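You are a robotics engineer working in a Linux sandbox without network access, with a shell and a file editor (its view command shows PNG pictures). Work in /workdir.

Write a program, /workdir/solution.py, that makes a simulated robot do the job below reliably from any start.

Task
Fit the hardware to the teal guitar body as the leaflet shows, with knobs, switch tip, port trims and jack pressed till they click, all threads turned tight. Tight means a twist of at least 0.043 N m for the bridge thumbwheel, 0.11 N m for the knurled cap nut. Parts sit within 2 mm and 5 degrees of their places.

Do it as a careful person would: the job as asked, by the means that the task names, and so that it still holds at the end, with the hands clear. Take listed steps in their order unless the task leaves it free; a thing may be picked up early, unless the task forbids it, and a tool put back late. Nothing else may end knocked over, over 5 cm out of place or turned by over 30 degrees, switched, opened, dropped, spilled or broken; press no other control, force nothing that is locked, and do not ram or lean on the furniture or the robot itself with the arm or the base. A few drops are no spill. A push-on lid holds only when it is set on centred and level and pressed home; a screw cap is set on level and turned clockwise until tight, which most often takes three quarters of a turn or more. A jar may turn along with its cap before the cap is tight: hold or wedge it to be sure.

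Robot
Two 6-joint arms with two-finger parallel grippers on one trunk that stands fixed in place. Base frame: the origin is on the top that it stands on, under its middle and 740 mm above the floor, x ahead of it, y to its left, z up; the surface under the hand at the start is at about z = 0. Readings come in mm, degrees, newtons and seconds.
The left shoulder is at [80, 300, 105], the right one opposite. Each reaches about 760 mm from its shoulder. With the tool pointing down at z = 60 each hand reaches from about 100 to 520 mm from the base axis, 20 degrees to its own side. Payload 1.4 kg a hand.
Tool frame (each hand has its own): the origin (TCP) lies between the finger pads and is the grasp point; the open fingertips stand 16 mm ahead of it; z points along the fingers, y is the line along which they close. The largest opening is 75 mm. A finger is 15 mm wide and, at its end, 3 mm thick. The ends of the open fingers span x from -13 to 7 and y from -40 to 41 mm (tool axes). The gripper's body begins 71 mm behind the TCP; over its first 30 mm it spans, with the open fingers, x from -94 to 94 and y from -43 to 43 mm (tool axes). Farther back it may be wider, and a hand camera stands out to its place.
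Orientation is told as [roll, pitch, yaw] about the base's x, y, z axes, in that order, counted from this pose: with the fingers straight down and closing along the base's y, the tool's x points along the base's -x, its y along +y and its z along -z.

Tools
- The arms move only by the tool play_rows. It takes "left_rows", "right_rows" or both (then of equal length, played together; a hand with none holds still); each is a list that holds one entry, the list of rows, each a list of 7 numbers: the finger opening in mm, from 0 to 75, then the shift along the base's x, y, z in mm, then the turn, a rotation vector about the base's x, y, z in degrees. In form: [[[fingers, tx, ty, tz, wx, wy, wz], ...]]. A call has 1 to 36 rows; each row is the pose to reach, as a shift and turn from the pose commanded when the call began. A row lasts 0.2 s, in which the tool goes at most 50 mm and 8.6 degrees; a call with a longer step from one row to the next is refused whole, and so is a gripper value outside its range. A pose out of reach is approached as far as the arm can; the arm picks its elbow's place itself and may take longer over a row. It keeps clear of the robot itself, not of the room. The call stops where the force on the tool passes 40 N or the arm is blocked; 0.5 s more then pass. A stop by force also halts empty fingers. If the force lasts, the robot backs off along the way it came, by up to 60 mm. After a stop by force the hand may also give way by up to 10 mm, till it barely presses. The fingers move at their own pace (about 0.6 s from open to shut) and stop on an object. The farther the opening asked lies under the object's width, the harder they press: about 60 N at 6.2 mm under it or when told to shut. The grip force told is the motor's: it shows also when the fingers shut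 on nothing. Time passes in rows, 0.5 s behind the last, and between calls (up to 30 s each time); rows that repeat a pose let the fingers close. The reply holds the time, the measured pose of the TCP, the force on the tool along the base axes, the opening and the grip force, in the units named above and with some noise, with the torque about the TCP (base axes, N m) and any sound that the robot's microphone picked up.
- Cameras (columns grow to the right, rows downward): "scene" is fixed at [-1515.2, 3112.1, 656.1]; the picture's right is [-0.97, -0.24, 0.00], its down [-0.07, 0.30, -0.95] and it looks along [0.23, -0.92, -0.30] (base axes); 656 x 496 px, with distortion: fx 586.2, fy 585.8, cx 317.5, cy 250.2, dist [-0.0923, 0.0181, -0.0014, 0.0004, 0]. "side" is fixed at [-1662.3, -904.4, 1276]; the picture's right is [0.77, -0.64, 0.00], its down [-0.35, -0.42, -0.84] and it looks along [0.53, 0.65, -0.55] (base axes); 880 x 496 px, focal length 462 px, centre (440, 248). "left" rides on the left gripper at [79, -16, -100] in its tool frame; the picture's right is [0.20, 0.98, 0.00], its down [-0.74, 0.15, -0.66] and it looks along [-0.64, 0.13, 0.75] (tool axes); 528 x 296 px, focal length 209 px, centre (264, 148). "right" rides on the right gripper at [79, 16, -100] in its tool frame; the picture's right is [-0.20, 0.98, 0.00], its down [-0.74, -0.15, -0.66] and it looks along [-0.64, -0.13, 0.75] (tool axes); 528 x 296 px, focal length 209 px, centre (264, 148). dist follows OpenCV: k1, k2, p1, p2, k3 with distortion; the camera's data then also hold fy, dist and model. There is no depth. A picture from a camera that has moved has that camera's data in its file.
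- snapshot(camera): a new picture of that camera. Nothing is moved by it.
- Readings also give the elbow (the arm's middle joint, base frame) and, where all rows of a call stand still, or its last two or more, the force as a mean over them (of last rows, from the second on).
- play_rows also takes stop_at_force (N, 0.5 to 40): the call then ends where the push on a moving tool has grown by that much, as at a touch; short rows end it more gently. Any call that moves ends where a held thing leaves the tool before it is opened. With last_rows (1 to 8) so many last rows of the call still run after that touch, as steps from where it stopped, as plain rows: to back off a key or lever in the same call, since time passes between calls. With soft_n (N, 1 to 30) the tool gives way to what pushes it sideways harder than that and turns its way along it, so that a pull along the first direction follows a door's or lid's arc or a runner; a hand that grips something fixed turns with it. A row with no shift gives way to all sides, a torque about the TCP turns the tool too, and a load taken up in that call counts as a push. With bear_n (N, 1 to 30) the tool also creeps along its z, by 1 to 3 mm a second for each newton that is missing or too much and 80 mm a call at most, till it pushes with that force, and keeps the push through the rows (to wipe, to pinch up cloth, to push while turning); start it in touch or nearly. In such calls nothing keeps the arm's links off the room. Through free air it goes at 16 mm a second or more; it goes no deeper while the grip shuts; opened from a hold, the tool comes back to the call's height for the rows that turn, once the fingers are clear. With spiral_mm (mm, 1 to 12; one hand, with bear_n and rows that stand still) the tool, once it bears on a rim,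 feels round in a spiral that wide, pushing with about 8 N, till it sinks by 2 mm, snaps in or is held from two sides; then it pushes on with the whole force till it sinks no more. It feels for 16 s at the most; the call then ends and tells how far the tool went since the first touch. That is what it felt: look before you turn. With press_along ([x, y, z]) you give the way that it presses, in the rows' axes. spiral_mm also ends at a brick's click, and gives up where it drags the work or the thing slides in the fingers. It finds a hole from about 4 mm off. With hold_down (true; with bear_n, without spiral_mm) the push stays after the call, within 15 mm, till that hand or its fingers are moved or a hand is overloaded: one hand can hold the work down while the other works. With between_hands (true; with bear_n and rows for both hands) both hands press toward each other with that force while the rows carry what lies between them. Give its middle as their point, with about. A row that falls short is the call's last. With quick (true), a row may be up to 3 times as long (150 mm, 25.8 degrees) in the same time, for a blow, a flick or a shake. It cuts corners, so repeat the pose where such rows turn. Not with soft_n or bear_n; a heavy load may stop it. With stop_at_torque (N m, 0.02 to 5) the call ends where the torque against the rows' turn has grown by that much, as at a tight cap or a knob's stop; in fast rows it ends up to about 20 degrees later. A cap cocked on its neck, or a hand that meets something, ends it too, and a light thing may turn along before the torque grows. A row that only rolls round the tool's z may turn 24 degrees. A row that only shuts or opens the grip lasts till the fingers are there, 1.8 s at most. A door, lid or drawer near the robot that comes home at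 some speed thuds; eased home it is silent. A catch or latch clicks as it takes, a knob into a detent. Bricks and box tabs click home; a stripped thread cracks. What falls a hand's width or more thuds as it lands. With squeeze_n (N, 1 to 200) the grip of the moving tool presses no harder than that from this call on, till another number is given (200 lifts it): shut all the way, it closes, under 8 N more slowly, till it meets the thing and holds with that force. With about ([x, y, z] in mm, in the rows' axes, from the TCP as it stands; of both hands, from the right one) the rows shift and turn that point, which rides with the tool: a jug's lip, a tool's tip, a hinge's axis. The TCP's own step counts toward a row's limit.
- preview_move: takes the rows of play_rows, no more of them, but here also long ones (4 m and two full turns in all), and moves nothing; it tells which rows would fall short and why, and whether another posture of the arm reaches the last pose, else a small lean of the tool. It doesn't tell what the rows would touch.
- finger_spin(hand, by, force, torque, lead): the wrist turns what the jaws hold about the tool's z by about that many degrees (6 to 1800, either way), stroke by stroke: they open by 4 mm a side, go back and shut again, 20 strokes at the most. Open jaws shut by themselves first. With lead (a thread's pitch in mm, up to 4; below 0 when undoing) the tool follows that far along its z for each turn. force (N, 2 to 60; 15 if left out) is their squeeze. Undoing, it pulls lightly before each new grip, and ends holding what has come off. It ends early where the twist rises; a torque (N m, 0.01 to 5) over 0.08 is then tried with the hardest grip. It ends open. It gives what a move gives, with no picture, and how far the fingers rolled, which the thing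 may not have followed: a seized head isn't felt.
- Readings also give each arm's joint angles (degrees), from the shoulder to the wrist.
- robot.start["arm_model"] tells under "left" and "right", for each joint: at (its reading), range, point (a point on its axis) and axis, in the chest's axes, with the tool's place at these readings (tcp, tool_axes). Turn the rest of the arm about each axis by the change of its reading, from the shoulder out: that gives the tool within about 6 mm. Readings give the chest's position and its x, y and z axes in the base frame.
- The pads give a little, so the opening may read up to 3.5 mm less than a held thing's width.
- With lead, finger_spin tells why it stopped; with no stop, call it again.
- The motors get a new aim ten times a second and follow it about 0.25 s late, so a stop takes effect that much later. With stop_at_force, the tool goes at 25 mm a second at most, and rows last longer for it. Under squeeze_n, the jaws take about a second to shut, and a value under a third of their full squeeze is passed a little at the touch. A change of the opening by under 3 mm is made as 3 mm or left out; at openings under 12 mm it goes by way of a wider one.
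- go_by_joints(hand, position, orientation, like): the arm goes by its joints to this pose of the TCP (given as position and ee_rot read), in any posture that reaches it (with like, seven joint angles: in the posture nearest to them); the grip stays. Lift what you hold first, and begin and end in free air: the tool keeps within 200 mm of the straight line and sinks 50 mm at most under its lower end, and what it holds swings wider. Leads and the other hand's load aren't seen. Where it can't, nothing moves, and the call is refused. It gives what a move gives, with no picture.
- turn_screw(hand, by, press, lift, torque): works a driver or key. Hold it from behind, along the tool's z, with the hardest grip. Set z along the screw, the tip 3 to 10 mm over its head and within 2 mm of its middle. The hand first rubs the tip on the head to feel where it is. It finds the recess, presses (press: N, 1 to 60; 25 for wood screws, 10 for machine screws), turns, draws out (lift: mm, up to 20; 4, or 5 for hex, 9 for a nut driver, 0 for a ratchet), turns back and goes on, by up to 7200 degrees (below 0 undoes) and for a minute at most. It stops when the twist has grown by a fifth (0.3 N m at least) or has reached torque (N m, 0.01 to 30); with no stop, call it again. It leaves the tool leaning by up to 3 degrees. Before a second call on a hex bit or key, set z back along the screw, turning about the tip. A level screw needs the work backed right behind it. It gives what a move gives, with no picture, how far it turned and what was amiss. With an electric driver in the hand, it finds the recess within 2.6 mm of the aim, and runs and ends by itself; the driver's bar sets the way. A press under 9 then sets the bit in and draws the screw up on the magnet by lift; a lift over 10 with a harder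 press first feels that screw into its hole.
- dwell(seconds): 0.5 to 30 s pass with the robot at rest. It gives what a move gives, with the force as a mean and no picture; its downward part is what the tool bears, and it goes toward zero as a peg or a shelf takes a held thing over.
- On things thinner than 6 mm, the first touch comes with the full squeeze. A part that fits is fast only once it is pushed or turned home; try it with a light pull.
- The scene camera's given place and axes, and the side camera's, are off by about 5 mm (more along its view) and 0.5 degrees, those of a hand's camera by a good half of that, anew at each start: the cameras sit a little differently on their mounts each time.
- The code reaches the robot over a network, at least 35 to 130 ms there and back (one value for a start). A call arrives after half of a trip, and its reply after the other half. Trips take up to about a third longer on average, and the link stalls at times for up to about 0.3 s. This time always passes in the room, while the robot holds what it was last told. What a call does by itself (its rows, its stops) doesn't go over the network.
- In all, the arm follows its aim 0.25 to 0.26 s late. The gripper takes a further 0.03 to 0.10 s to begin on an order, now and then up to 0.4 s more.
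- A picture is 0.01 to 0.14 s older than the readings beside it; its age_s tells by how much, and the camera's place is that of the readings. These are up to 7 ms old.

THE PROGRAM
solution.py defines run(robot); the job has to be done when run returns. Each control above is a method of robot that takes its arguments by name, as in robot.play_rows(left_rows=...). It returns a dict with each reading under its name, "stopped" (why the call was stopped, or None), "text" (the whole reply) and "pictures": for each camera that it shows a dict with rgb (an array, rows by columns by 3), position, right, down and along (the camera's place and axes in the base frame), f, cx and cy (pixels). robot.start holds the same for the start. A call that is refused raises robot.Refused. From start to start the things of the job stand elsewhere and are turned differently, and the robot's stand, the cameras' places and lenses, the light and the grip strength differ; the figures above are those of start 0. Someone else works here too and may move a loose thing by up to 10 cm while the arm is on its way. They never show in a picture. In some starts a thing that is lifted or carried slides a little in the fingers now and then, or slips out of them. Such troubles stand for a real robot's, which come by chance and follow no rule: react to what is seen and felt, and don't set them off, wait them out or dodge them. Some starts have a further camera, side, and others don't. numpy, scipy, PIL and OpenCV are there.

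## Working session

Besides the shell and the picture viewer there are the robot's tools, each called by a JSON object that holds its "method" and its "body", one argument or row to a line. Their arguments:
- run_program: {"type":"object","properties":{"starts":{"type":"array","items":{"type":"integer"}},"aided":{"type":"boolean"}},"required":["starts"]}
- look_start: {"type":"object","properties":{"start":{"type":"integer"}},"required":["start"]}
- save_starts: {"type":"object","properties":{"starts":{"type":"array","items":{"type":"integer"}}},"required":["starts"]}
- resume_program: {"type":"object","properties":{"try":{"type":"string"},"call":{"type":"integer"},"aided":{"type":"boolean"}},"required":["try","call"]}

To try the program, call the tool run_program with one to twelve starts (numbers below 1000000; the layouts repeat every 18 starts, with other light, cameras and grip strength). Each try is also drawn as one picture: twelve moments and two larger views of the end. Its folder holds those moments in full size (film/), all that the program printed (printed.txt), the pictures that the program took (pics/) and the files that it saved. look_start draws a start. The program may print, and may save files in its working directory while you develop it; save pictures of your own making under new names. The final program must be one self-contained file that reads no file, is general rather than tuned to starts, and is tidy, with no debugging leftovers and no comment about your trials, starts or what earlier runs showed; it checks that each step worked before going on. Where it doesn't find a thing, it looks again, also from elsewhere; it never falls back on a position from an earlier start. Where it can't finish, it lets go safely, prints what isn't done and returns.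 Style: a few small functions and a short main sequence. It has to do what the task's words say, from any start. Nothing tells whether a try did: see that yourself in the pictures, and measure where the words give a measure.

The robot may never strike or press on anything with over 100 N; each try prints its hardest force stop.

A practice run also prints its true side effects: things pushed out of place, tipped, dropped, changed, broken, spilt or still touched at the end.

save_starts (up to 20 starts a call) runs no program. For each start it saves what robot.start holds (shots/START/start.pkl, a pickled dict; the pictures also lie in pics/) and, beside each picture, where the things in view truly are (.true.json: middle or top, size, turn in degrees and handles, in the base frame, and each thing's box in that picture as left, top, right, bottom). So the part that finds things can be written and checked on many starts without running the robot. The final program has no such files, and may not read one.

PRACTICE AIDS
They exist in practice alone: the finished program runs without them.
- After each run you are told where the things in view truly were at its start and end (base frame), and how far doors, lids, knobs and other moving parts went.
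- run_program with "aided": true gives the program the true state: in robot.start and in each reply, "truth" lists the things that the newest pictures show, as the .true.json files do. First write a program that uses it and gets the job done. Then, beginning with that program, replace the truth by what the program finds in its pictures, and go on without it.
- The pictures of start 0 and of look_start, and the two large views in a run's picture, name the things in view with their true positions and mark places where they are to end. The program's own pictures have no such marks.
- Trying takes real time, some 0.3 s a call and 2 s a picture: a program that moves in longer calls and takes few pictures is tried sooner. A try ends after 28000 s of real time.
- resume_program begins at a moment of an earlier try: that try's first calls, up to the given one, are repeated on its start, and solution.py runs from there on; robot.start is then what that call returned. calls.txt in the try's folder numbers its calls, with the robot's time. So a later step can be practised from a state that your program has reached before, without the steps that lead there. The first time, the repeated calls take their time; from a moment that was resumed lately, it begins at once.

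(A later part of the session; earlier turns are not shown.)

View /workdir/tmp/v.png

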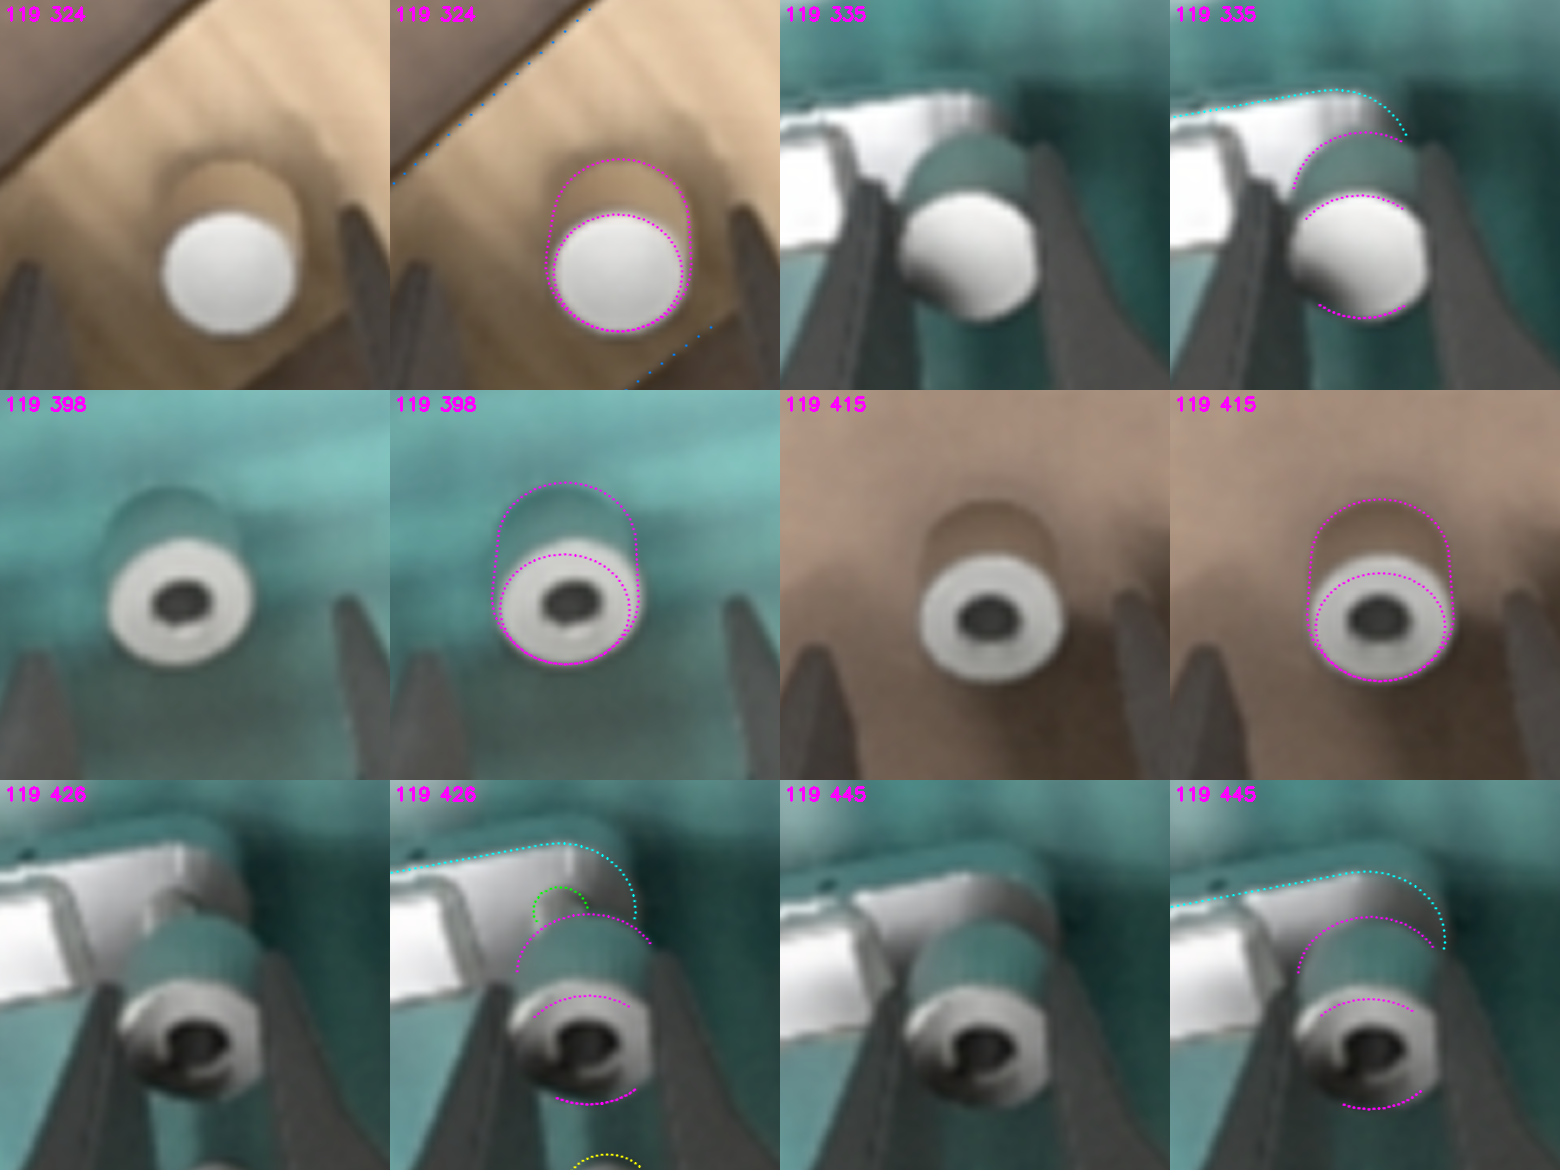

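```bash
cd /workdir; cat > dev/t77.py <<'E'
import sys,glob,re,collections
import numpy as np
nums=lambda s:[float(x) for x in re.findall(r'-?\d+\.?\d*',s)]
E={'cap nut':8.8,'thumbwheel':17.8,'switch tip':9,'knob':12.4}
out=collections.defaultdict(list)
for d in sorted(glob.glob('/workdir/runs/032_start*')+glob.glob('/workdir/runs/029_start*')):
    for l in open(d+'/log.txt'):
        m=re.match(r'(\d+) TRY ([a-z ]+?) (\d.*)',l)
        if m and m[2] in E and (d[-3:]!='119' or int(m[1])<400):
            v=nums(m[3]); out[m[2]].append(v[5]-v[9]+E[m[2]])
for k in out: print(k,np.sort(out[k]).round(1))
E
python3 dev/t77.py; grep -h "HUNT" runs/02[5-9]_start*/log.txt runs/032_start*/log.txt | grep -v "cap nut" | awk '{$1="";print}' | sort | cut -c1-100; grep -h "DROP" runs/*/log.txt | awk '{print $3,$4}' | sort | uniq -c; cat dev/x5.py dev/x6.py dev/x7.py | head -120
```

```text
cap nut [3.9 6.6 6.6 6.7 6.7 6.7 6.7 6.7 6.8 6.8 6.8 6.8 6.8 6.8 6.8 6.8 6.8 6.8
 6.8 6.8 6.8 6.8 6.8 6.8 6.8 6.8 6.8 6.8 6.8 6.8 6.8 6.9 6.9 6.9 6.9 6.9
 6.9 7.  7.  7.  7.  7.  7.1 7.2 7.2 7.3 7.3 7.9 8.6 8.6 8.8 8.8 8.9]
thumbwheel [ 2.1  2.2  2.2  2.3  2.3  2.3  2.3  2.3  2.3  2.3  2.4  2.4  2.4  2.4
  2.4  2.4  2.4  2.4  2.4  2.4  2.4  2.4  2.4  2.4  2.4  2.4  2.4  2.4
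  2.4  2.5  2.5  2.5  2.5  2.5  2.5  2.6  2.6  2.6  2.6  2.6  2.6  2.7
  2.8  3.9 10.  15.4 15.6 16.2]
switch tip [-2.3 -2.1 -0.8 -0.6 -0.5  3.1  3.6  3.7  3.7  3.8  3.8  3.8  3.8  3.9
  4.   4.   4.1  4.5  4.7  4.7  4.8  5.5  6.4  7.1  7.2  7.2  7.2  7.2
  7.2  7.3  7.4  7.5  7.6  9. ]
knob [-0.1 -0.   0.4  0.6  0.8  0.9  0.9  1.   1.   1.   1.   1.   1.   1.
  1.   1.   1.   1.1  1.1  1.1  1.1  1.1  1.1  1.1  1.1  1.1  1.1  1.1
  1.1  1.1  1.1  1.1  1.2  1.2  1.2  1.2  1.2  1.2  1.2  1.2  1.2  1.2
  1.2  1.2  1.2  1.2  1.2  1.2  1.2  1.2  1.2  1.2  1.2  1.2  1.3  1.3
  1.3  1.3  1.3  1.3  1.3  1.3  1.3  1.3  1.3  1.3  1.3  1.3  1.3  1.3
  1.3  1.3  1.3  1.3  1.3  1.4  1.4  1.4  1.4  1.4  1.4  1.4  1.4  1.4
  1.4  1.4  1.4  1.6  1.7  2.   2.1 12.  12.2 12.2 12.2 12.2 12.3 12.3
 12.3 12.3 12.3 12.3 12.3 12.3 12.3 12.3 12.3 12.3 12.3 12.3 12.4 12.4
 12.4 12.4 12.4 12.4 12.4 12.4 12.4 12.4 12.4 12.4 12.4 12.4 12.4 12.4
 12.4 12.4 12.4 12.4 12.4 12.4 12.4 12.4 12.4 12.5 12.5 12.5 12.5 12.5
 12.6 12.6 12.6]
 HUNT black pickup 1 0.61 [141.2 -94.9 0.00] 0.00 0.00 False
 HUNT black pickup 1 0.64 [156.5 -443.4 -0.00] 0.00 0.00 False
 HUNT black pickup 1 0.69 [359.3 -287.7 28.7] 0.25 0.00 True
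 HUNT black pickup 2 0.70 [359.4 -148.4 38.0] 0.00 0.00 True
 HUNT black pickup 2 0.72 [242.9 -388.3 -0.00] 0.00 0.00 False
 HUNT black pickup 2 0.75 [341.1 212.5 32.0] 6.52 0.00 True
 HUNT black pickup 2 0.77 [340.8 309.3 30.0] 8.05 0.00 True
 HUNT black pickup 2 0.77 [340.9 -380.8 -0.00] 0.00 0.00 False
 HUNT black pickup 2 0.79 [148.1 -101.7 -0.00] 0.00 0.00 False
 HUNT black pickup 2 0.79 [323.1 -437.0 -0.00] 0.00 0.00 False
 HUNT black pickup 2 0.87 [444.0 4.14 -0.00] 0.00 0.00 False
 HUNT black pickup 6 0.69 [461.1 -244.2 19.0] 90.0 90.0 True
 HUNT bridge 1 0.60 [105.6 -113.0 0.00] 0.00 0.00 False
 HUNT bridge 2 0.63 [357.6 -126.8 38.0] 0.00 0.00 True
 HUNT bridge 2 0.63 [398.6 44.0 50.0] 180.0 180.0 True
 HUNT bridge 2 0.64 [343.6 296.2 44.5] 90.0 90.0 True
 HUNT bridge 2 0.75 [293.9 -21.8 1.94] 6.87 0.00 True
 HUNT bridge 2 0.88 [174.4 555.1 0.00] 0.00 0.00 False
 HUNT bridge 3 0.64 [388.7 450.0 38.0] 0.00 0.00 True
 HUNT bridge 4 0.80 [372.0 -143.3 38.0] 0.00 0.00 True
 HUNT bridge 8 0.56 [285.9 291.6 40.0] 20.4 0.00 True
 HUNT control panel 2 0.73 [90.8 702.0 0.00] 0.00 0.00 False
 HUNT control panel 3 0.63 [423.6 501.6 8.96] 8.64 0.00 True
 HUNT control panel 6 0.63 [426.3 -103.7 -0.00] 0.00 0.00 False
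 HUNT control panel 8 0.38 [400.5 467.1 11.2] 71.0 71.0 True
 HUNT control panel 8 0.53 [522.5 172.8 20.8] 17.7 0.00 True
 HUNT control panel 8 0.56 [242.0 356.5 30.5] 28.6 0.00 True
 HUNT control panel 8 0.64 [388.5 390.5 29.3] 24.0 0.00 True
 HUNT jack 2 0.61 [215.0 -60.1 7.22] 80.5 80.5 False
 HUNT jack 2 0.68 [224.2 76.8 42.0] 73.3 80.5 True
 HUNT jack 2 0.79 [214.7 -647.4 -0.00] 0.00 0.00 False
 HUNT jack 7 0.61 [188.1 -119.5 7.22] 80.5 80.5 False
 HUNT jack 8 0.19 [285.5 140.7 45.2] 80.5 80.5 True
 HUNT jack 8 0.19 [558.9 18.1 9.05] 86.7 80.5 True
 HUNT jack 8 0.20 [560.4 -11.8 7.22] 80.5 80.5 False
 HUNT jack 8 0.21 [341.5 194.0 48.5] 92.3 80.5 True
 HUNT large port trim 1 0.61 [438.5 446.4 0.00] 0.00 0.00 False
 HUNT large port trim 2 0.75 [453.3 420.8 38.0] 0.00 0.00 True
 HUNT large port trim 2 0.85 [443.0 -101.9 -0.00] 0.00 0.00 False
 HUNT pickup ring 1 0.64 [359.6 -288.2 39.2] 0.34 0.00 True
 HUNT pickup ring 1 0.66 [351.2 -432.4 38.0] 0.00 0.00 True
 HUNT pickup ring 2 0.77 [359.1 270.3 46.5] 19.0 0.00 True
 HUNT pickup ring 2 0.79 [399.2 -44.2 46.9] 17.8 0.00 True
 HUNT pickup ring 2 0.82 [334.0 216.4 50.8] 16.2 0.00 True
 HUNT pickup ring 2 0.91 [298.3 -78.4 0.00] 0.00 0.00 False
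 HUNT pickup ring 3 0.62 [355.5 -69.6 38.3] 0.35 0.00 True
 HUNT pickup ring 8 0.05 [283.0 239.0 38.0] 0.00 0.00 True
 HUNT silver pickup 1 0.61 [375.6 -402.1 0.00] 0.00 0.00 False
 HUNT silver pickup 1 0.66 [176.6 -573.2 0.00] 0.00 0.00 False
 HUNT silver pickup 1 0.71 [339.3 224.2 33.1] 7.88 0.00 True
 HUNT silver pickup 2 0.84 [290.7 -458.7 22.0] 180.0 180.0 True
 HUNT silver pickup 2 0.90 [277.9 -437.1 22.0] 180.0 180.0 True
 HUNT silver pickup 2 0.90 [323.9 -405.8 22.0] 180.0 180.0 True
 HUNT silver pickup 2 0.91 [356.2 -427.6 38.0] 0.00 0.00 True
 HUNT silver pickup 3 0.77 [338.8 128.1 57.8] 163.2 180.0 True
 HUNT silver pickup 8 0.08 [200.7 -549.4 22.0] 180.0 180.0 True
 HUNT silver pickup 8 0.10 [264.6 -471.1 22.0] 180.0 180.0 True
 HUNT silver pickup 8 0.59 [459.0 -226.6 19.1] 90.0 90.0 True
 HUNT small port trim 2 0.69 [463.5 133.8 38.0] 0.00 0.00 True
 HUNT small port trim 2 0.70 [393.2 462.9 38.0] 0.00 0.00 True
 HUNT small port trim 2 0.76 [338.7 -120.5 38.0] 0.00 0.00 True
 HUNT small port trim 2 0.79 [453.1 428.7 38.0] 0.00 0.00 True
 HUNT small port trim 2 0.85 [306.4 83.3 -0.00] 0.00 0.00 False
 HUNT small port trim 2 0.88 [159.0 508.6 -0.00] 0.00 0.00 False
 HUNT small port trim 8 0.55 [313.3 404.5 11.3] 73.0 73.0 True
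 HUNT switch tip 8 0.16 [422.2 -409.6 0.62] 17.7 0.00 True
 HUNT tailpiece 1 0.65 [152.9 635.0 0.00] 0.00 0.00 False
 HUNT tailpiece 2 0.77 [354.4 114.5 50.0] 180.0 180.0 True
 HUNT tailpiece 2 0.84 [350.8 51.9 0.00] 0.00 0.00 False
 HUNT tailpiece 2 0.85 [169.7 -4.16 0.00] 0.00 0.00 False
 HUNT tailpiece 2 0.90 [201.8 584.6 0.00] 0.00 0.00 False
 HUNT tailpiece 2 0.90 [256.2 204.3 0.00] 0.00 0.00 False
 HUNT tailpiece 2 0.90 [288.9 242.0 12.0] 180.0 180.0 True
 HUNT tailpiece 3 0.60 [394.5 550.0 12.5] 168.9 180.0 True
 HUNT tailpiece 3 0.63 [361.0 -187.9 42.4] 1.25 0.00 True
 HUNT tailpiece 8 0.07 [153.0 742.8 12.0] 180.0 180.0 True
 HUNT tailpiece 8 0.15 [332.4 476.7 9.00] 90.0 90.0 True
 HUNT tailpiece 8 0.30 [256.1 372.8 47.0] 90.0 90.0 True
 HUNT tailpiece 8 0.54 [222.6 -23.5 9.00] 90.0 90.0 True
 HUNT tailpiece 8 0.54 [390.0 552.0 9.00] 90.0 90.0 True
 HUNT tailpiece 8 0.56 [261.2 57.9 9.00] 90.0 90.0 True
 HUNT tailpiece 8 0.60 [394.3 548.5 12.9] 161.7 180.0 True
 HUNT tailpiece 8 0.62 [260.8 51.0 12.8] 162.8 180.0 True
     12 black pickup
      3 bridge seat
      9 bridge way
     10 control panel
      4 jack seat
      7 jack way
     11 large port
     16 pickup ring
     12 silver pickup
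     20 small port
      1 tailpiece lift
      6 tailpiece seat
      5 tailpiece way
def trial(robot):
    cell = Cell(robot)
    arm = cell.arms[0]
    arm.follow(np.linspace(arm.joints, np.array([-20., -10, 80, 60, 0, 0]), 40))
    rng = np.random.default_rng(int(abs(robot.start['left_position'][0] * 10 + robot.start['right_position'][0] * 1000 + robot.start['right_position'][2] * 77777)))
    out = []
    for gap in (0, 35, 75):
        arm.grip(gap); n = 0
        while n < 70:
            x, z, head, tilt = rng.uniform((10, 18, -180, -35), (120, 34, 180, 45))
            way = [(x, 115, h) for h in (220, 160, 110, 60)] + [(x, y, z) for y in np.arange(115, 216, 5)]
            J = solve_joints(inv(arm.gauge.shoulder) @ np.array([aimed(p, head, tilt) for p in way]))
            ok = room_in(J) > 4
            if not ok[:17].all(): continue
            J = J[:np.argmin(np.r_[ok, False])]; n += 1
            path = np.vstack([np.linspace(arm.joints, J[0], 13)[1:-1], J])
            path[:11, 1] -= 10 * np.sin(np.pi * np.arange(1, 12) / 12)
            try:
                r = robot._robot.preview_move(left_rows=[[[float(gap), *map(float, s)] for s in arm.steps_by(path)]])
                out.append((path, gap, r['text']))
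            except robot.Refused as e:
                out.append((path, gap, 'REFUSED ' + str(e)))
    _pk.dump(out, open('prev.pkl', 'wb'))
import random as _rnd
_LARGE = [BLACK, SILVER, RING, TAILPIECE, BRIDGE, PANEL, JACK, LARGE_TRIM, SMALL_TRIM]
_DONE, _R = set(), _rnd.Random()
_arrive = Fitting.arrive


def _truth(tag, kind, where):
    names = {'black pickup': 'black pickup', 'silver pickup': 'silver pickup', 'bridge': 'gold bridge'}
    for n, k, r in _LOG[::-1][:30]:
        ts = [t for t in r.get('truth') or [] if names.get(kind.name, kind.name) in t['name'] and 'centre' in t and norm(np.subtract(t['centre'][:2], where[:2])) < 120]
        if ts: return note('TRUTH', tag, kind.name, [(t['centre'], t.get('tilt'), t.get('yaw')) for t in ts])


def _inject(self):
    if self.seat in _DONE or self.seat.kind not in _LARGE: return _arrive(self)
    _DONE.add(self.seat)
    arm, cell = self.arm, self.cell
    luck = _R.random()
    if luck > 0.85:
        arm.rise(-_R.uniform(0, 25))
        steps, mode = [np.zeros(6)] * 3, 'lift'
    elif luck < 0.3:
        _arrive(self)
        arm.reach(self.tool_at((_R.uniform(-2.5, 2.5), _R.uniform(-2.5, 2.5), self.seat.entry + _R.uniform(3, 22))))
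        steps, mode = [np.zeros(6)] * 3, 'seat'
    else:
        for other in cell.arms:
            if other is not arm: cell.park(other)
        cell.parked.discard(arm); arm.correction = np.eye(4)
        path = arm.path_to(cell.terrain(arm), arm.above(arm.gauge.joints_for(self.tool_at((0, 0, self.seat.entry))), 30))
        xy = carry(inv(cell.body.pose), (arm.gauge.frames(path)[-1] @ arm.load.hold)[:, :3, 3])[:, :2]
        inside = within(hull_of(OUTLINE), xy, 25)
        s = np.r_[0, np.cumsum(norm(np.diff(xy, axis=0)))]
        at = _R.uniform(s[inside.argmax()], s[-1] - 10)
        k = max(int(np.searchsorted(s, at - 15)), 3)
        arm.follow(path[:k + 1])
        steps, mode = arm.steps_by(path[np.searchsorted(s, s[k] + np.array([8, 20, 32])).clip(0, 79)]), 'way'
        steps = [st * min(1, 7 * (i + 1) / max(norm(st[3:]), 1e-6), 30 * (i + 1) / max(norm(st[:3]), 1e-6)) for i, st in enumerate(steps)]
    note('DROP', self.seat.kind.name, mode, carry(inv(cell.body.pose), arm.part[:3, 3]), arm.part[:3, 3])
    _STATE['drop'] = self.seat.kind, arm.part[:3, 3]
    arm.opening = opened(arm.load.width, 7)
    arm.play(steps, squeeze_n=200)
    arm.play([(0, 0, 12, 0, 0, 0), (0, 0, 25, 0, 0, 0)])
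    arm.grip(0)
    raise Trouble('injected slip')


Fitting.arrive = _inject
_hunt = Cell.hunt


def _hunted(self, kind, around, seats):
    _hunt(self, kind, around, seats)
    _truth('after', kind, around[:3, 3])


Cell.hunt = _hunted


def trial(robot):
    cell = Cell(robot)
    cell.survey()
    checkpoint(cell, 'survey')
    resumed(cell)


def resumed(cell):
    _R.seed(round(float(cell.body.pose[1, 3]), 3))
    for k, seat in enumerate(SEATS):
        if seat in cell.fitted or seat.host and seat.host not in cell.fitted or seat.kind not in _LARGE: continue
        try:
            if not fit_part(cell, seat): print('unconfirmed', seat.kind.name)
        except Trouble as t:
            print('FAILED', t)
            for arm in cell.arms:
                if arm.load:
                    arm.lift(40); cell.park(arm); release(arm)
            _STATE['fails'] = _STATE.get('fails', 0) + 1
            if _STATE['fails'] == 3: break
        checkpoint(cell, seat.kind.name)
    arm = cell.arms[0]
    for _ in range(2): cell.look_at(arm, near(cell.body.pose, 130))
    for arm in cell.arms: cell.park(arm)
def resumed(cell):
    if not cell.fitted:
        gather(cell)
        print([(t.kind.name, t.pose[:2, 3].round(), round(cost_to_take(cell, t))) for t in cell.scene.loose(KNOB)])
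        return
    seat = list(cell.fitted)[-1]
    s = strayed(cell, cell.fitted[seat])
    print('strayed', seat.kind.name, s)
    if s: print('confirmed', fit_part(cell, seat))
```

```bash
cd /workdir; cat src/p3_vision.py src/p1_geo.py; cat dev/drops.py
```

```text
# ------------------------------------------------------------------------------------ pictures

BENCH_HUE, TEAL_HUE, WOOD_HUE = np.array([(0.22, -0.19), (-0.48, -0.04), (0.2, -0.27)])


def log_colour(rgb):
    """Log brightness, redness and blueness."""
    red, green, blue = np.moveaxis(np.log(np.maximum(rgb, 0) + 6), -1, 0)
    return np.stack([(red + green) / 2, red - green, blue - green], -1)


def sample(image, pixels):
    pixels = (pixels - 0.5).astype(np.float32)
    return cv2.remap(image, pixels[..., 0], pixels[..., 1], cv2.INTER_LINEAR, borderMode=cv2.BORDER_REPLICATE)


def hull_of(pixels):
    return cv2.convexHull(pixels.astype(np.float32))[:, 0]


def within(polygon, pixels, margin):
    """Which pixels lie within margin of a convex polygon."""
    sides = np.roll(polygon, -1, 0) - polygon
    out = np.c_[sides[:, 1], -sides[:, 0]] / np.maximum(norm(sides), 1e-9)[:, None]
    return (pixels @ out.T - (polygon * out).sum(1) < margin).all(1)


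def paint(image, pixels, value, margin=0):
    """Fills the convex hull of pixels, and a margin around it."""
    hull = ((hull_of(pixels.clip(-9000, 9000)) - 0.5) * 8).astype(np.int32)
    cv2.fillConvexPoly(image, hull, value, shift=3)
    if margin:
        cv2.polylines(image, [hull], True, value, 2 * margin - 1, shift=3)


def clearness(inside, outside, tones):
    """From 0 to 1: how well a step in log colour passes for an edge of a tone."""
    contrast = inside - outside
    signed = (contrast * TONES[(outside[..., 1] < -0.2).astype(int), tones]).sum(-1)
    signed = np.where(tones == ANY, 0.7 * norm(contrast * (1, 1.5, 1.2)), signed)
    signed = np.where(tones == GOLD, np.maximum(signed, contrast @ GLARE), signed)
    return np.tanh(np.maximum(signed - 0.02, 0) / 0.14)


def solids_of(model):
    return [carry(T, piece.points) for shape, T in model for piece in shape if piece.solid]


class View:
    """A picture with its camera's pose in the world; hidden marks the pixels to leave out.

    Its methods take models: lists of (shape, pose) pairs, the upper ones first.
    """

    def __init__(self, picture, camera):
        self.camera = camera
        self.f, self.centre = picture['f'], np.array([picture['cx'], picture['cy']])
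        rgb = picture['rgb']
        if picture.get('dist') is not None:
            lens, even = (np.array([[self.f, 0, picture['cx']], [0, fy, picture['cy']], [0, 0, 1]])
                          for fy in (picture.get('fy', self.f), self.f))
            rgb = cv2.undistort(rgb, lens, np.array(picture['dist'], float), None, even)
        self.rgb = cv2.GaussianBlur(rgb.astype(np.float32), (0, 0), 0.5)
        self.size = np.array(rgb.shape[1::-1])
        self.hidden = np.zeros(rgb.shape[:2], np.uint8)
        self.colour, self.cast = log_colour(self.rgb), np.zeros(3)

    def balance(self, cast):
        """Takes out exposure and colour cast, by the bench top and the guitar's lacquer; gives the cast."""
        pixels = grid(np.arange(4, self.size[0], 6), np.arange(4, self.size[1], 6))
        ground = self.on_level(pixels, 20)[:, :2]
        near = (norm(ground - self.camera[:2, 3]) < 400) & (ground[:, 0] > 0) & (ground[:, 0] < 580)
        colours = self.at(self.colour, pixels[near & self.shows(pixels)])
        off = np.vstack([colours - (0, *BENCH_HUE), colours - (0, *TEAL_HUE)])
        for width in (0.2, 0.14, 0.1, 0.07):
            alike = off[norm(off[:, 1:] - cast[1:]) < width]
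            if len(alike) > 60:
                cast = np.median(alike, 0)
        self.colour, self.cast = self.colour - np.float32(cast), cast
        return cast

    def project(self, points):
        local = carry(inv(self.camera), points)
        return self.centre + self.f * local[..., :2] / np.maximum(local[..., 2:], 5)

    def depth(self, points):
        return carry(inv(self.camera), points)[..., 2]

    def on_level(self, pixels, z):
        """The points at height z that pixels show."""
        rays = raised_to((pixels - self.centre) / self.f, 1) @ self.camera[:3, :3].T
        return self.camera[:3, 3] + rays * (z - self.camera[2, 3]) / np.minimum(rays[..., 2:], -1e-3)

    def at(self, image, pixels):
        column, row = np.moveaxis(np.clip(pixels, 0, self.size - 1).astype(int), -1, 0)
        return image[row, column]

    def shows(self, pixels, border=3):
        return ((pixels > border) & (pixels < self.size - border)).all(-1) & (self.at(self.hidden, pixels) == 0)

    def shadow(self, model, margin):
        """The pixels that the solids of a model cover."""
        mask = np.zeros_like(self.hidden)
        for points in solids_of(model):
            if self.depth(points).max() > 5:
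                paint(mask, self.project(points), 1, margin)
        return mask

    def behind(self, model, margin=2):
        """A copy of this view that leaves out what a model covers."""
        other = copy.copy(self)
        other.hidden = self.hidden | self.shadow(model, margin)
        return other

    @cached_property
    def bare(self):
        """The pixels that show the bench top: those that look like the bench around them."""
        colour = cv2.GaussianBlur(self.colour, (0, 0), 0.6)
        off = colour - np.float32((0, *BENCH_HUE))
        bare = (norm(off[..., 1:]) < 0.09) & (off[..., 0] < 0.3) & (off[..., 0] > -1) & (self.hidden == 0)
        for width in (61, 41, 25):
            weight = cv2.erode(bare.astype(np.float32), None)[..., None] + 1e-4
            around = cv2.blur(off * weight, (width, width)) / cv2.blur(weight, (width, width))[..., None]
            around *= cv2.blur(weight, (width, width))[..., None] > 0.02
            odd = off - around
            bare = ((norm(odd[..., 1:] * (1, 0.8)) < 0.075) & (odd[..., 0] < 0.2) & (odd[..., 0] > -0.4)
                    & (norm(off[..., 1:]) < 0.16) & (self.hidden == 0))
        return bare

    def stands_out(self, model, plain):
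        """How much less of a plain ground shows in a model's place than in a band around it."""
        inside = self.shadow(model, 0) > self.hidden
        band = self.shadow(model, 5) > self.shadow(model, 2) | self.hidden
        return plain[band].sum() / max(band.sum(), 1) - plain[inside].sum() / max(inside.sum(), 1)

    def teal(self):
        return norm(self.colour[..., 1:] - TEAL_HUE) < 0.25

    def wood(self):
        return (norm(self.colour[..., 1:] - WOOD_HUE) < 0.11) & (self.colour[..., 0] < 0.8)

    def edges(self, model, spacing=1.6):
        """Points along the visible edges of a model: places, pixels, outward normals and tones."""
        found, nearer = [np.zeros((0, 8))], []
        for shape, T in model:
            eye = carry(inv(T), self.camera[:3, 3])
            for piece in sorted(shape, key=lambda p: (abs(eye[2] - p.points[:, 2].mean()), p.solid)):
                points = carry(T, piece.points)
                if not (piece.solid or eye[2] > piece.points[0, 2]) or self.depth(points).min() < 10:
                    continue
                pixels = self.project(points)
                order = cv2.convexHull(pixels.astype(np.float32), returnPoints=False).ravel()
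                box = pixels.min(0), pixels.max(0)
                if len(order) < 3 or (box[0] > self.size).any() or (box[1] < 0).any():
                    continue
                if piece.tone is not None:
                    rows = self.along(points[order], pixels[order], spacing, piece.tone)
                    for hull, least, most in nearer:
                        if (least < box[1]).all() and (most > box[0]).all():
                            rows = rows[~within(hull, rows[:, 3:5], 1.0)]
                    found.append(rows)
                if piece.solid:
                    nearer.append((pixels[order], *box))
        rows = np.vstack(found)
        rows = rows[self.shows(rows[:, 3:5])]
        return rows[:, :3], rows[:, 3:5], rows[:, 5:7], rows[:, 7].astype(int)

    def along(self, points, pixels, spacing, tone):
        sides = np.roll(pixels, -1, 0) - pixels
        ends = np.r_[0, np.cumsum(norm(sides))]
        at = np.linspace(0, ends[-1], int(np.clip(ends[-1] / spacing, 4, 300)), endpoint=False)
        side = np.searchsorted(ends, at, 'right').clip(1, len(sides)) - 1
        length = np.maximum(norm(sides)[side], 1e-9)[:, None]
        places = points[side] + (np.roll(points, -1, 0) - points)[side] * (at - ends[side])[:, None] / length
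        return np.c_[places, self.project(places), sides[side, ::-1] * (1, -1) / length, np.full(len(at), tone)]

    def nearest_edges(self, pixels, normals, tones, reach):
        """For each edge point, how far along its normal the picture's edge lies, and how clear it is."""
        steps = np.arange(-reach - 2, reach + 2.1, 0.5)
        line = pixels[:, None] + steps[:, None] * normals[:, None]
        aside = 0.6 * normals[:, None, ::-1] * (1, -1)
        profile = (sample(self.rgb, line + aside) + sample(self.rgb, line - aside)) / 2
        slope = norm(profile[:, 5:-3] - profile[:, 3:-5])
        colour = log_colour(profile) - self.cast
        clear = clearness(colour[:, 2:-6], colour[:, 6:-2], tones[:, None])[:, 1:-1]
        before, peak, after = slope[:, :-2], slope[:, 1:-1], slope[:, 2:]
        score = clear * (peak >= np.maximum(before, after)) * np.exp(-0.5 * (steps[5:-5] / reach) ** 2)
        best = np.arange(len(pixels)), score.argmax(1)
        between = 0.25 * (before - after)[best] / np.minimum((before - 2 * peak + after)[best], -1e-6)
        return steps[5:-5][best[1]] + between.clip(-0.3, 0.3), clear[best] * (score[best] > 0)


def moved(move, model):
    return [(shape, move @ T) for shape, T in model]


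@dataclass
class Match:
    """move brings a model to where a picture shows it; support is the share of its edges found.

    certainty is the inverse covariance of the camera's pose against the model, in the camera's axes.
    """
    move: np.ndarray
    support: float = 0.0
    count: int = 0
    certainty: np.ndarray = None


def fit(view, model, frame, spread, reaches=(4, 2.5, 1.5, 1.5), start=np.eye(4)):
    """Fits a model to a picture by its edges, beginning with the move start.

    spread tells how far it may lie off, as shifts along and turns about the axes of frame.
    """
    state, prior = np.r_[twist(inv(frame) @ start @ frame), 0], np.diag(1 / np.r_[spread, 0.15] ** 2)
    for reach in reaches:
        now = frame @ pose(state[:3], state[3:6])
        places, pixels, normals, tones = view.edges(moved(now @ inv(frame), model))
        if len(places) < 5:
            return Match(np.eye(4))
        offsets, clear = view.nearest_edges(pixels, normals, tones, reach)
        local = carry(inv(view.camera), places)
        pull = np.c_[normals, -(normals * local[:, :2]).sum(1) / local[:, 2]] * view.f / local[:, 2:]
        pull = pull @ view.camera[:3, :3].T
        slopes = np.c_[pull @ frame[:3, :3], np.radians(np.cross(places - now[:3, 3], pull) @ frame[:3, :3]),
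                       np.ones(len(pull))]
        change = np.zeros(7)
        for width in (reach / 2, reach / 3, reach / 4, reach / 4):
            misses = offsets - state[6] - slopes @ change
            weights = 3 * clear / (1 + (misses / width) ** 2) ** 2
            hold = slopes.T @ (slopes * weights[:, None])
            change += np.linalg.solve(hold + prior, slopes.T @ (weights * misses) - prior @ (state + change))
        state += change
    certainty = hold[:6, :6] - np.outer(hold[6, :6], hold[6, :6]) / (hold[6, 6] + prior[6, 6])
    lever = adjoint(inv(pose(now[:3, 3] - frame[:3, 3]) @ frame) @ view.camera)
    return Match(frame @ pose(state[:3], state[3:6]) @ inv(frame), np.mean(clear * (abs(misses) < 0.8)), len(places),
                 lever.T @ certainty @ lever)


def slide(view, model, pivot, reach):
    """Slides a model over the picture by up to reach pixels; gives the level move that fits best."""
    _, pixels, normals, tones = view.edges(model, spacing=2.5)
    if len(pixels) < 8:
        return np.eye(4)
    pick = slice(None, None, len(pixels) // 120 + 1)
    shifts = grid(*[np.linspace(-reach, reach, min(2 * reach + 1, 31))] * 2)
    at, out = pixels[pick] + shifts[:, None], 1.1 * normals[pick]
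    clear = clearness(sample(view.colour, at - out), sample(view.colour, at + out), tones[pick])
    scores = (clear * view.shows(at)).mean(1) * (1 - 0.1 * (norm(shifts) / reach) ** 2)
    pixel = np.median(pixels, 0)
    return pose(view.on_level(pixel + shifts[scores.argmax()], pivot[2]) - view.on_level(pixel, pivot[2]))
"""Fits the hardware to the teal guitar body, in the order of the leaflet.

Lengths are in mm, angles in degrees, poses are 4 x 4 matrices. The world frame is the base frame.
Only the hand cameras are used.
"""
import copy
from contextlib import suppress
from dataclasses import dataclass, field, replace
from functools import cache, cached_property
from itertools import product

import cv2
import numpy as np
from numpy.linalg import inv
from scipy.linalg import block_diag
from scipy.spatial.transform import Rotation


class Trouble(Exception):
    """A step did not work."""


# ------------------------------------------------------------------------------------ poses

def pose(shift=(0, 0, 0), turn=(0, 0, 0)):
    """The pose of a shift and a rotation vector."""
    T = np.eye(4)
    T[:3, :3] = cv2.Rodrigues(np.radians(np.asarray(turn, float)))[0]
    T[:3, 3] = shift
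    return T


def flat(x=0, y=0, z=0, yaw=0):
    return pose((x, y, z), (0, 0, yaw))


def twist(T):
    """Shift and rotation vector of a pose."""
    return np.concatenate([T[..., :3, 3], Rotation.from_matrix(T[..., :3, :3]).as_rotvec(degrees=True)], -1)


def adjoint(T):
    """The matrix that takes small twists from a pose's own axes to those that it is given in."""
    A = np.zeros(T.shape[:-2] + (6, 6))
    A[..., :3, :3] = A[..., 3:, 3:] = T[..., :3, :3]
    A[..., :3, 3:] = np.radians(np.cross(T[..., :3, 3:], T[..., :3, :3], axis=-2))
    return A


def carry(T, points):
    """Points moved by a pose, or by each of a row of poses."""
    return np.asarray(points, float) @ T[..., :3, :3].swapaxes(-1, -2) + (T[:, None] if T.ndim > 2 else T)[..., :3, 3]


def step_to(A, B):
    """Shift and turn from pose A to pose B, in the axes that both are given in."""
    return np.r_[B[:3, 3] - A[:3, 3], twist(B @ inv(A))[3:]]


def stepped(T, step):
    out = pose(turn=step[3:]) @ T
    out[:3, 3] = T[:3, 3] + step[:3]
    return out


def yaw_of(T):
    return np.degrees(np.arctan2(T[1, 0], T[0, 0]))


def tilt_of(T):
    return np.degrees(np.arccos(np.clip(T[..., 2, 2], -1, 1)))


def norm(v):
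    return np.sqrt(np.einsum('...k,...k', v, v, dtype=float))


def ramp(value, zero, one):
    return np.clip((value - zero) / (one - zero), 0, 1)


def raised_to(points, z):
    return np.concatenate([points, np.full(points.shape[:-1] + (1,), z)], -1)


def grid(*axes):
    return np.stack(np.meshgrid(*axes, indexing='ij'), -1).reshape(-1, len(axes))


# ------------------------------------------------------------------------------------ kinematics

DOWN = pose(turn=(0, 180, 0))
SHOULDERS = {'left': flat(60, 300, 105), 'right': flat(60, -300, 105)}
LOWEST = np.array([-148, -88, -90, -88, -88, -118])
HIGHEST = np.array([148, 118, 175, 88, 88, 118])
LINKS = ((0, 0, 0), (20, 0, 0), (0, 0, 264), (245, 0, 60), (0, 0, -74), (0, 0, 0))
AXES = np.eye(3)[[2, 1, 1, 1, 0, 2]]
UPRIGHT = np.array([0, 0, 90, 90, 0, 0])
STRAIGHT = np.degrees(np.arctan2(60, 245))   # the elbow's angle in the stretched arm
WRIST_TO_TOOL = flat(-44, 0, -166.3) @ DOWN


def chain(joints):
    """Poses of the six links and of the tool, seen from the shoulder, for rows of joint angles."""
    angles = np.radians(np.atleast_2d(joints) - UPRIGHT)
    frames, T = [], np.eye(4)
    for link, axis, angle in zip(LINKS, AXES, angles.T[:, :, None, None]):
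        cross = np.cross(np.eye(3), axis)
        joint = np.tile(pose(link), (len(angle), 1, 1))
        joint[:, :3, :3] += np.sin(angle) * cross + (1 - np.cos(angle)) * cross @ cross
        T = T @ joint
        frames.append(T)
    return frames + [T @ WRIST_TO_TOOL]


def solve_joints(tools):
    """Joint angles for tool poses seen from the shoulder; where the arm is too short, it is stretched."""
    x, y, z, _ = np.moveaxis(tools @ inv(WRIST_TO_TOOL), (-2, -1), (0, 1))
    swing = np.arctan2(y[3], x[3])
    x, y = x * np.cos(swing) + y * np.sin(swing), y * np.cos(swing) - x * np.sin(swing)
    pitch = np.arctan2(x[2], z[2])
    out, up = x[3] + 74 * np.sin(pitch) - 20, z[3] + 74 * np.cos(pitch)
    upper, fore = 264, np.hypot(245, 60)
    bend = np.arccos(np.clip((out ** 2 + up ** 2 - upper ** 2 - fore ** 2) / (2 * upper * fore), -1, 1))
    shoulder = np.arctan2(out, up) - np.arctan2(fore * np.sin(bend), upper + fore * np.cos(bend))
    elbow = bend + np.radians(STRAIGHT)
    return np.degrees(np.stack([swing, shoulder, elbow, pitch + np.pi - shoulder - elbow,
                                -np.arcsin(np.clip(y[2], -1, 1)), np.arctan2(y[0], y[1])], -1))


def room_in(joints):
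    """How far the joints are from their nearest limit; each 2 mm that the arm can still stretch count as a degree."""
    spare = 516 * (1 - np.cos(np.radians(joints[..., 2] - STRAIGHT) / 2))
    return np.minimum(np.minimum(joints - LOWEST, HIGHEST - joints).min(-1), (spare - 1) / 2)


def aimed(place, heading, tilt, bank=0):
    """The tool at a place, leaning by tilt toward heading, where its camera then looks too."""
    return flat(*place, heading) @ pose(turn=(0, -tilt, 0)) @ pose(turn=(bank, 0, 0)) @ DOWN
import sys,glob,re
for dd in sorted(d for p in sys.argv[1:] for d in glob.glob(f'/workdir/runs/{p}*')):
    L=open(dd+'/log.txt').read().split('\n'); out=None
    for l in L:
        w=l.split()
        if len(w)<2: continue
        m=re.match(r'(\d+) DROP (.*) (seat|way|lift) ',l)
        if m and out is None: out=[dd[-2:],m[1],m[2][:9],m[3]]; c=int(m[1])
        if out is None: continue
        if w[1]=='HUNT':
            m=re.search(r' (\d) (\S+)(?: \[.* (\S+)\] (\S+) (\S+) (\w+))?$',l); out.append('H%s m%s'%(m[1],m[2])+(' z%.0f t%.0f/%.0f'%(float(m[3]),float(m[4]),float(m[5])) if m[3] else ''))
        if w[1]=='TRUTH': out.append('T'+','.join('%s/%s'%x for x in re.findall(r'\(\(\S+ \S+ (\S+)\) (\S+)',l))+';')
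        if w[1]=='RELIEF': out.append('rel'+w[-1])
        if w[1]=='put': out.append('put')
        if w[1]=='SHOVE': out.append('shove')
        if w[1]=='PRINT' and 'injected' not in l: out.append('<'+re.sub(r'the |Mishap: |'+out[2].split()[0]+r'( \w+ trim| pickup| ring| panel)? ?','',l.split('PRINT ')[1])[:24]+'>')
        if w[1] in('CHECKPOINT','END'): print(' '.join(out)[:420],'|',int(w[0])-c); out=None
```

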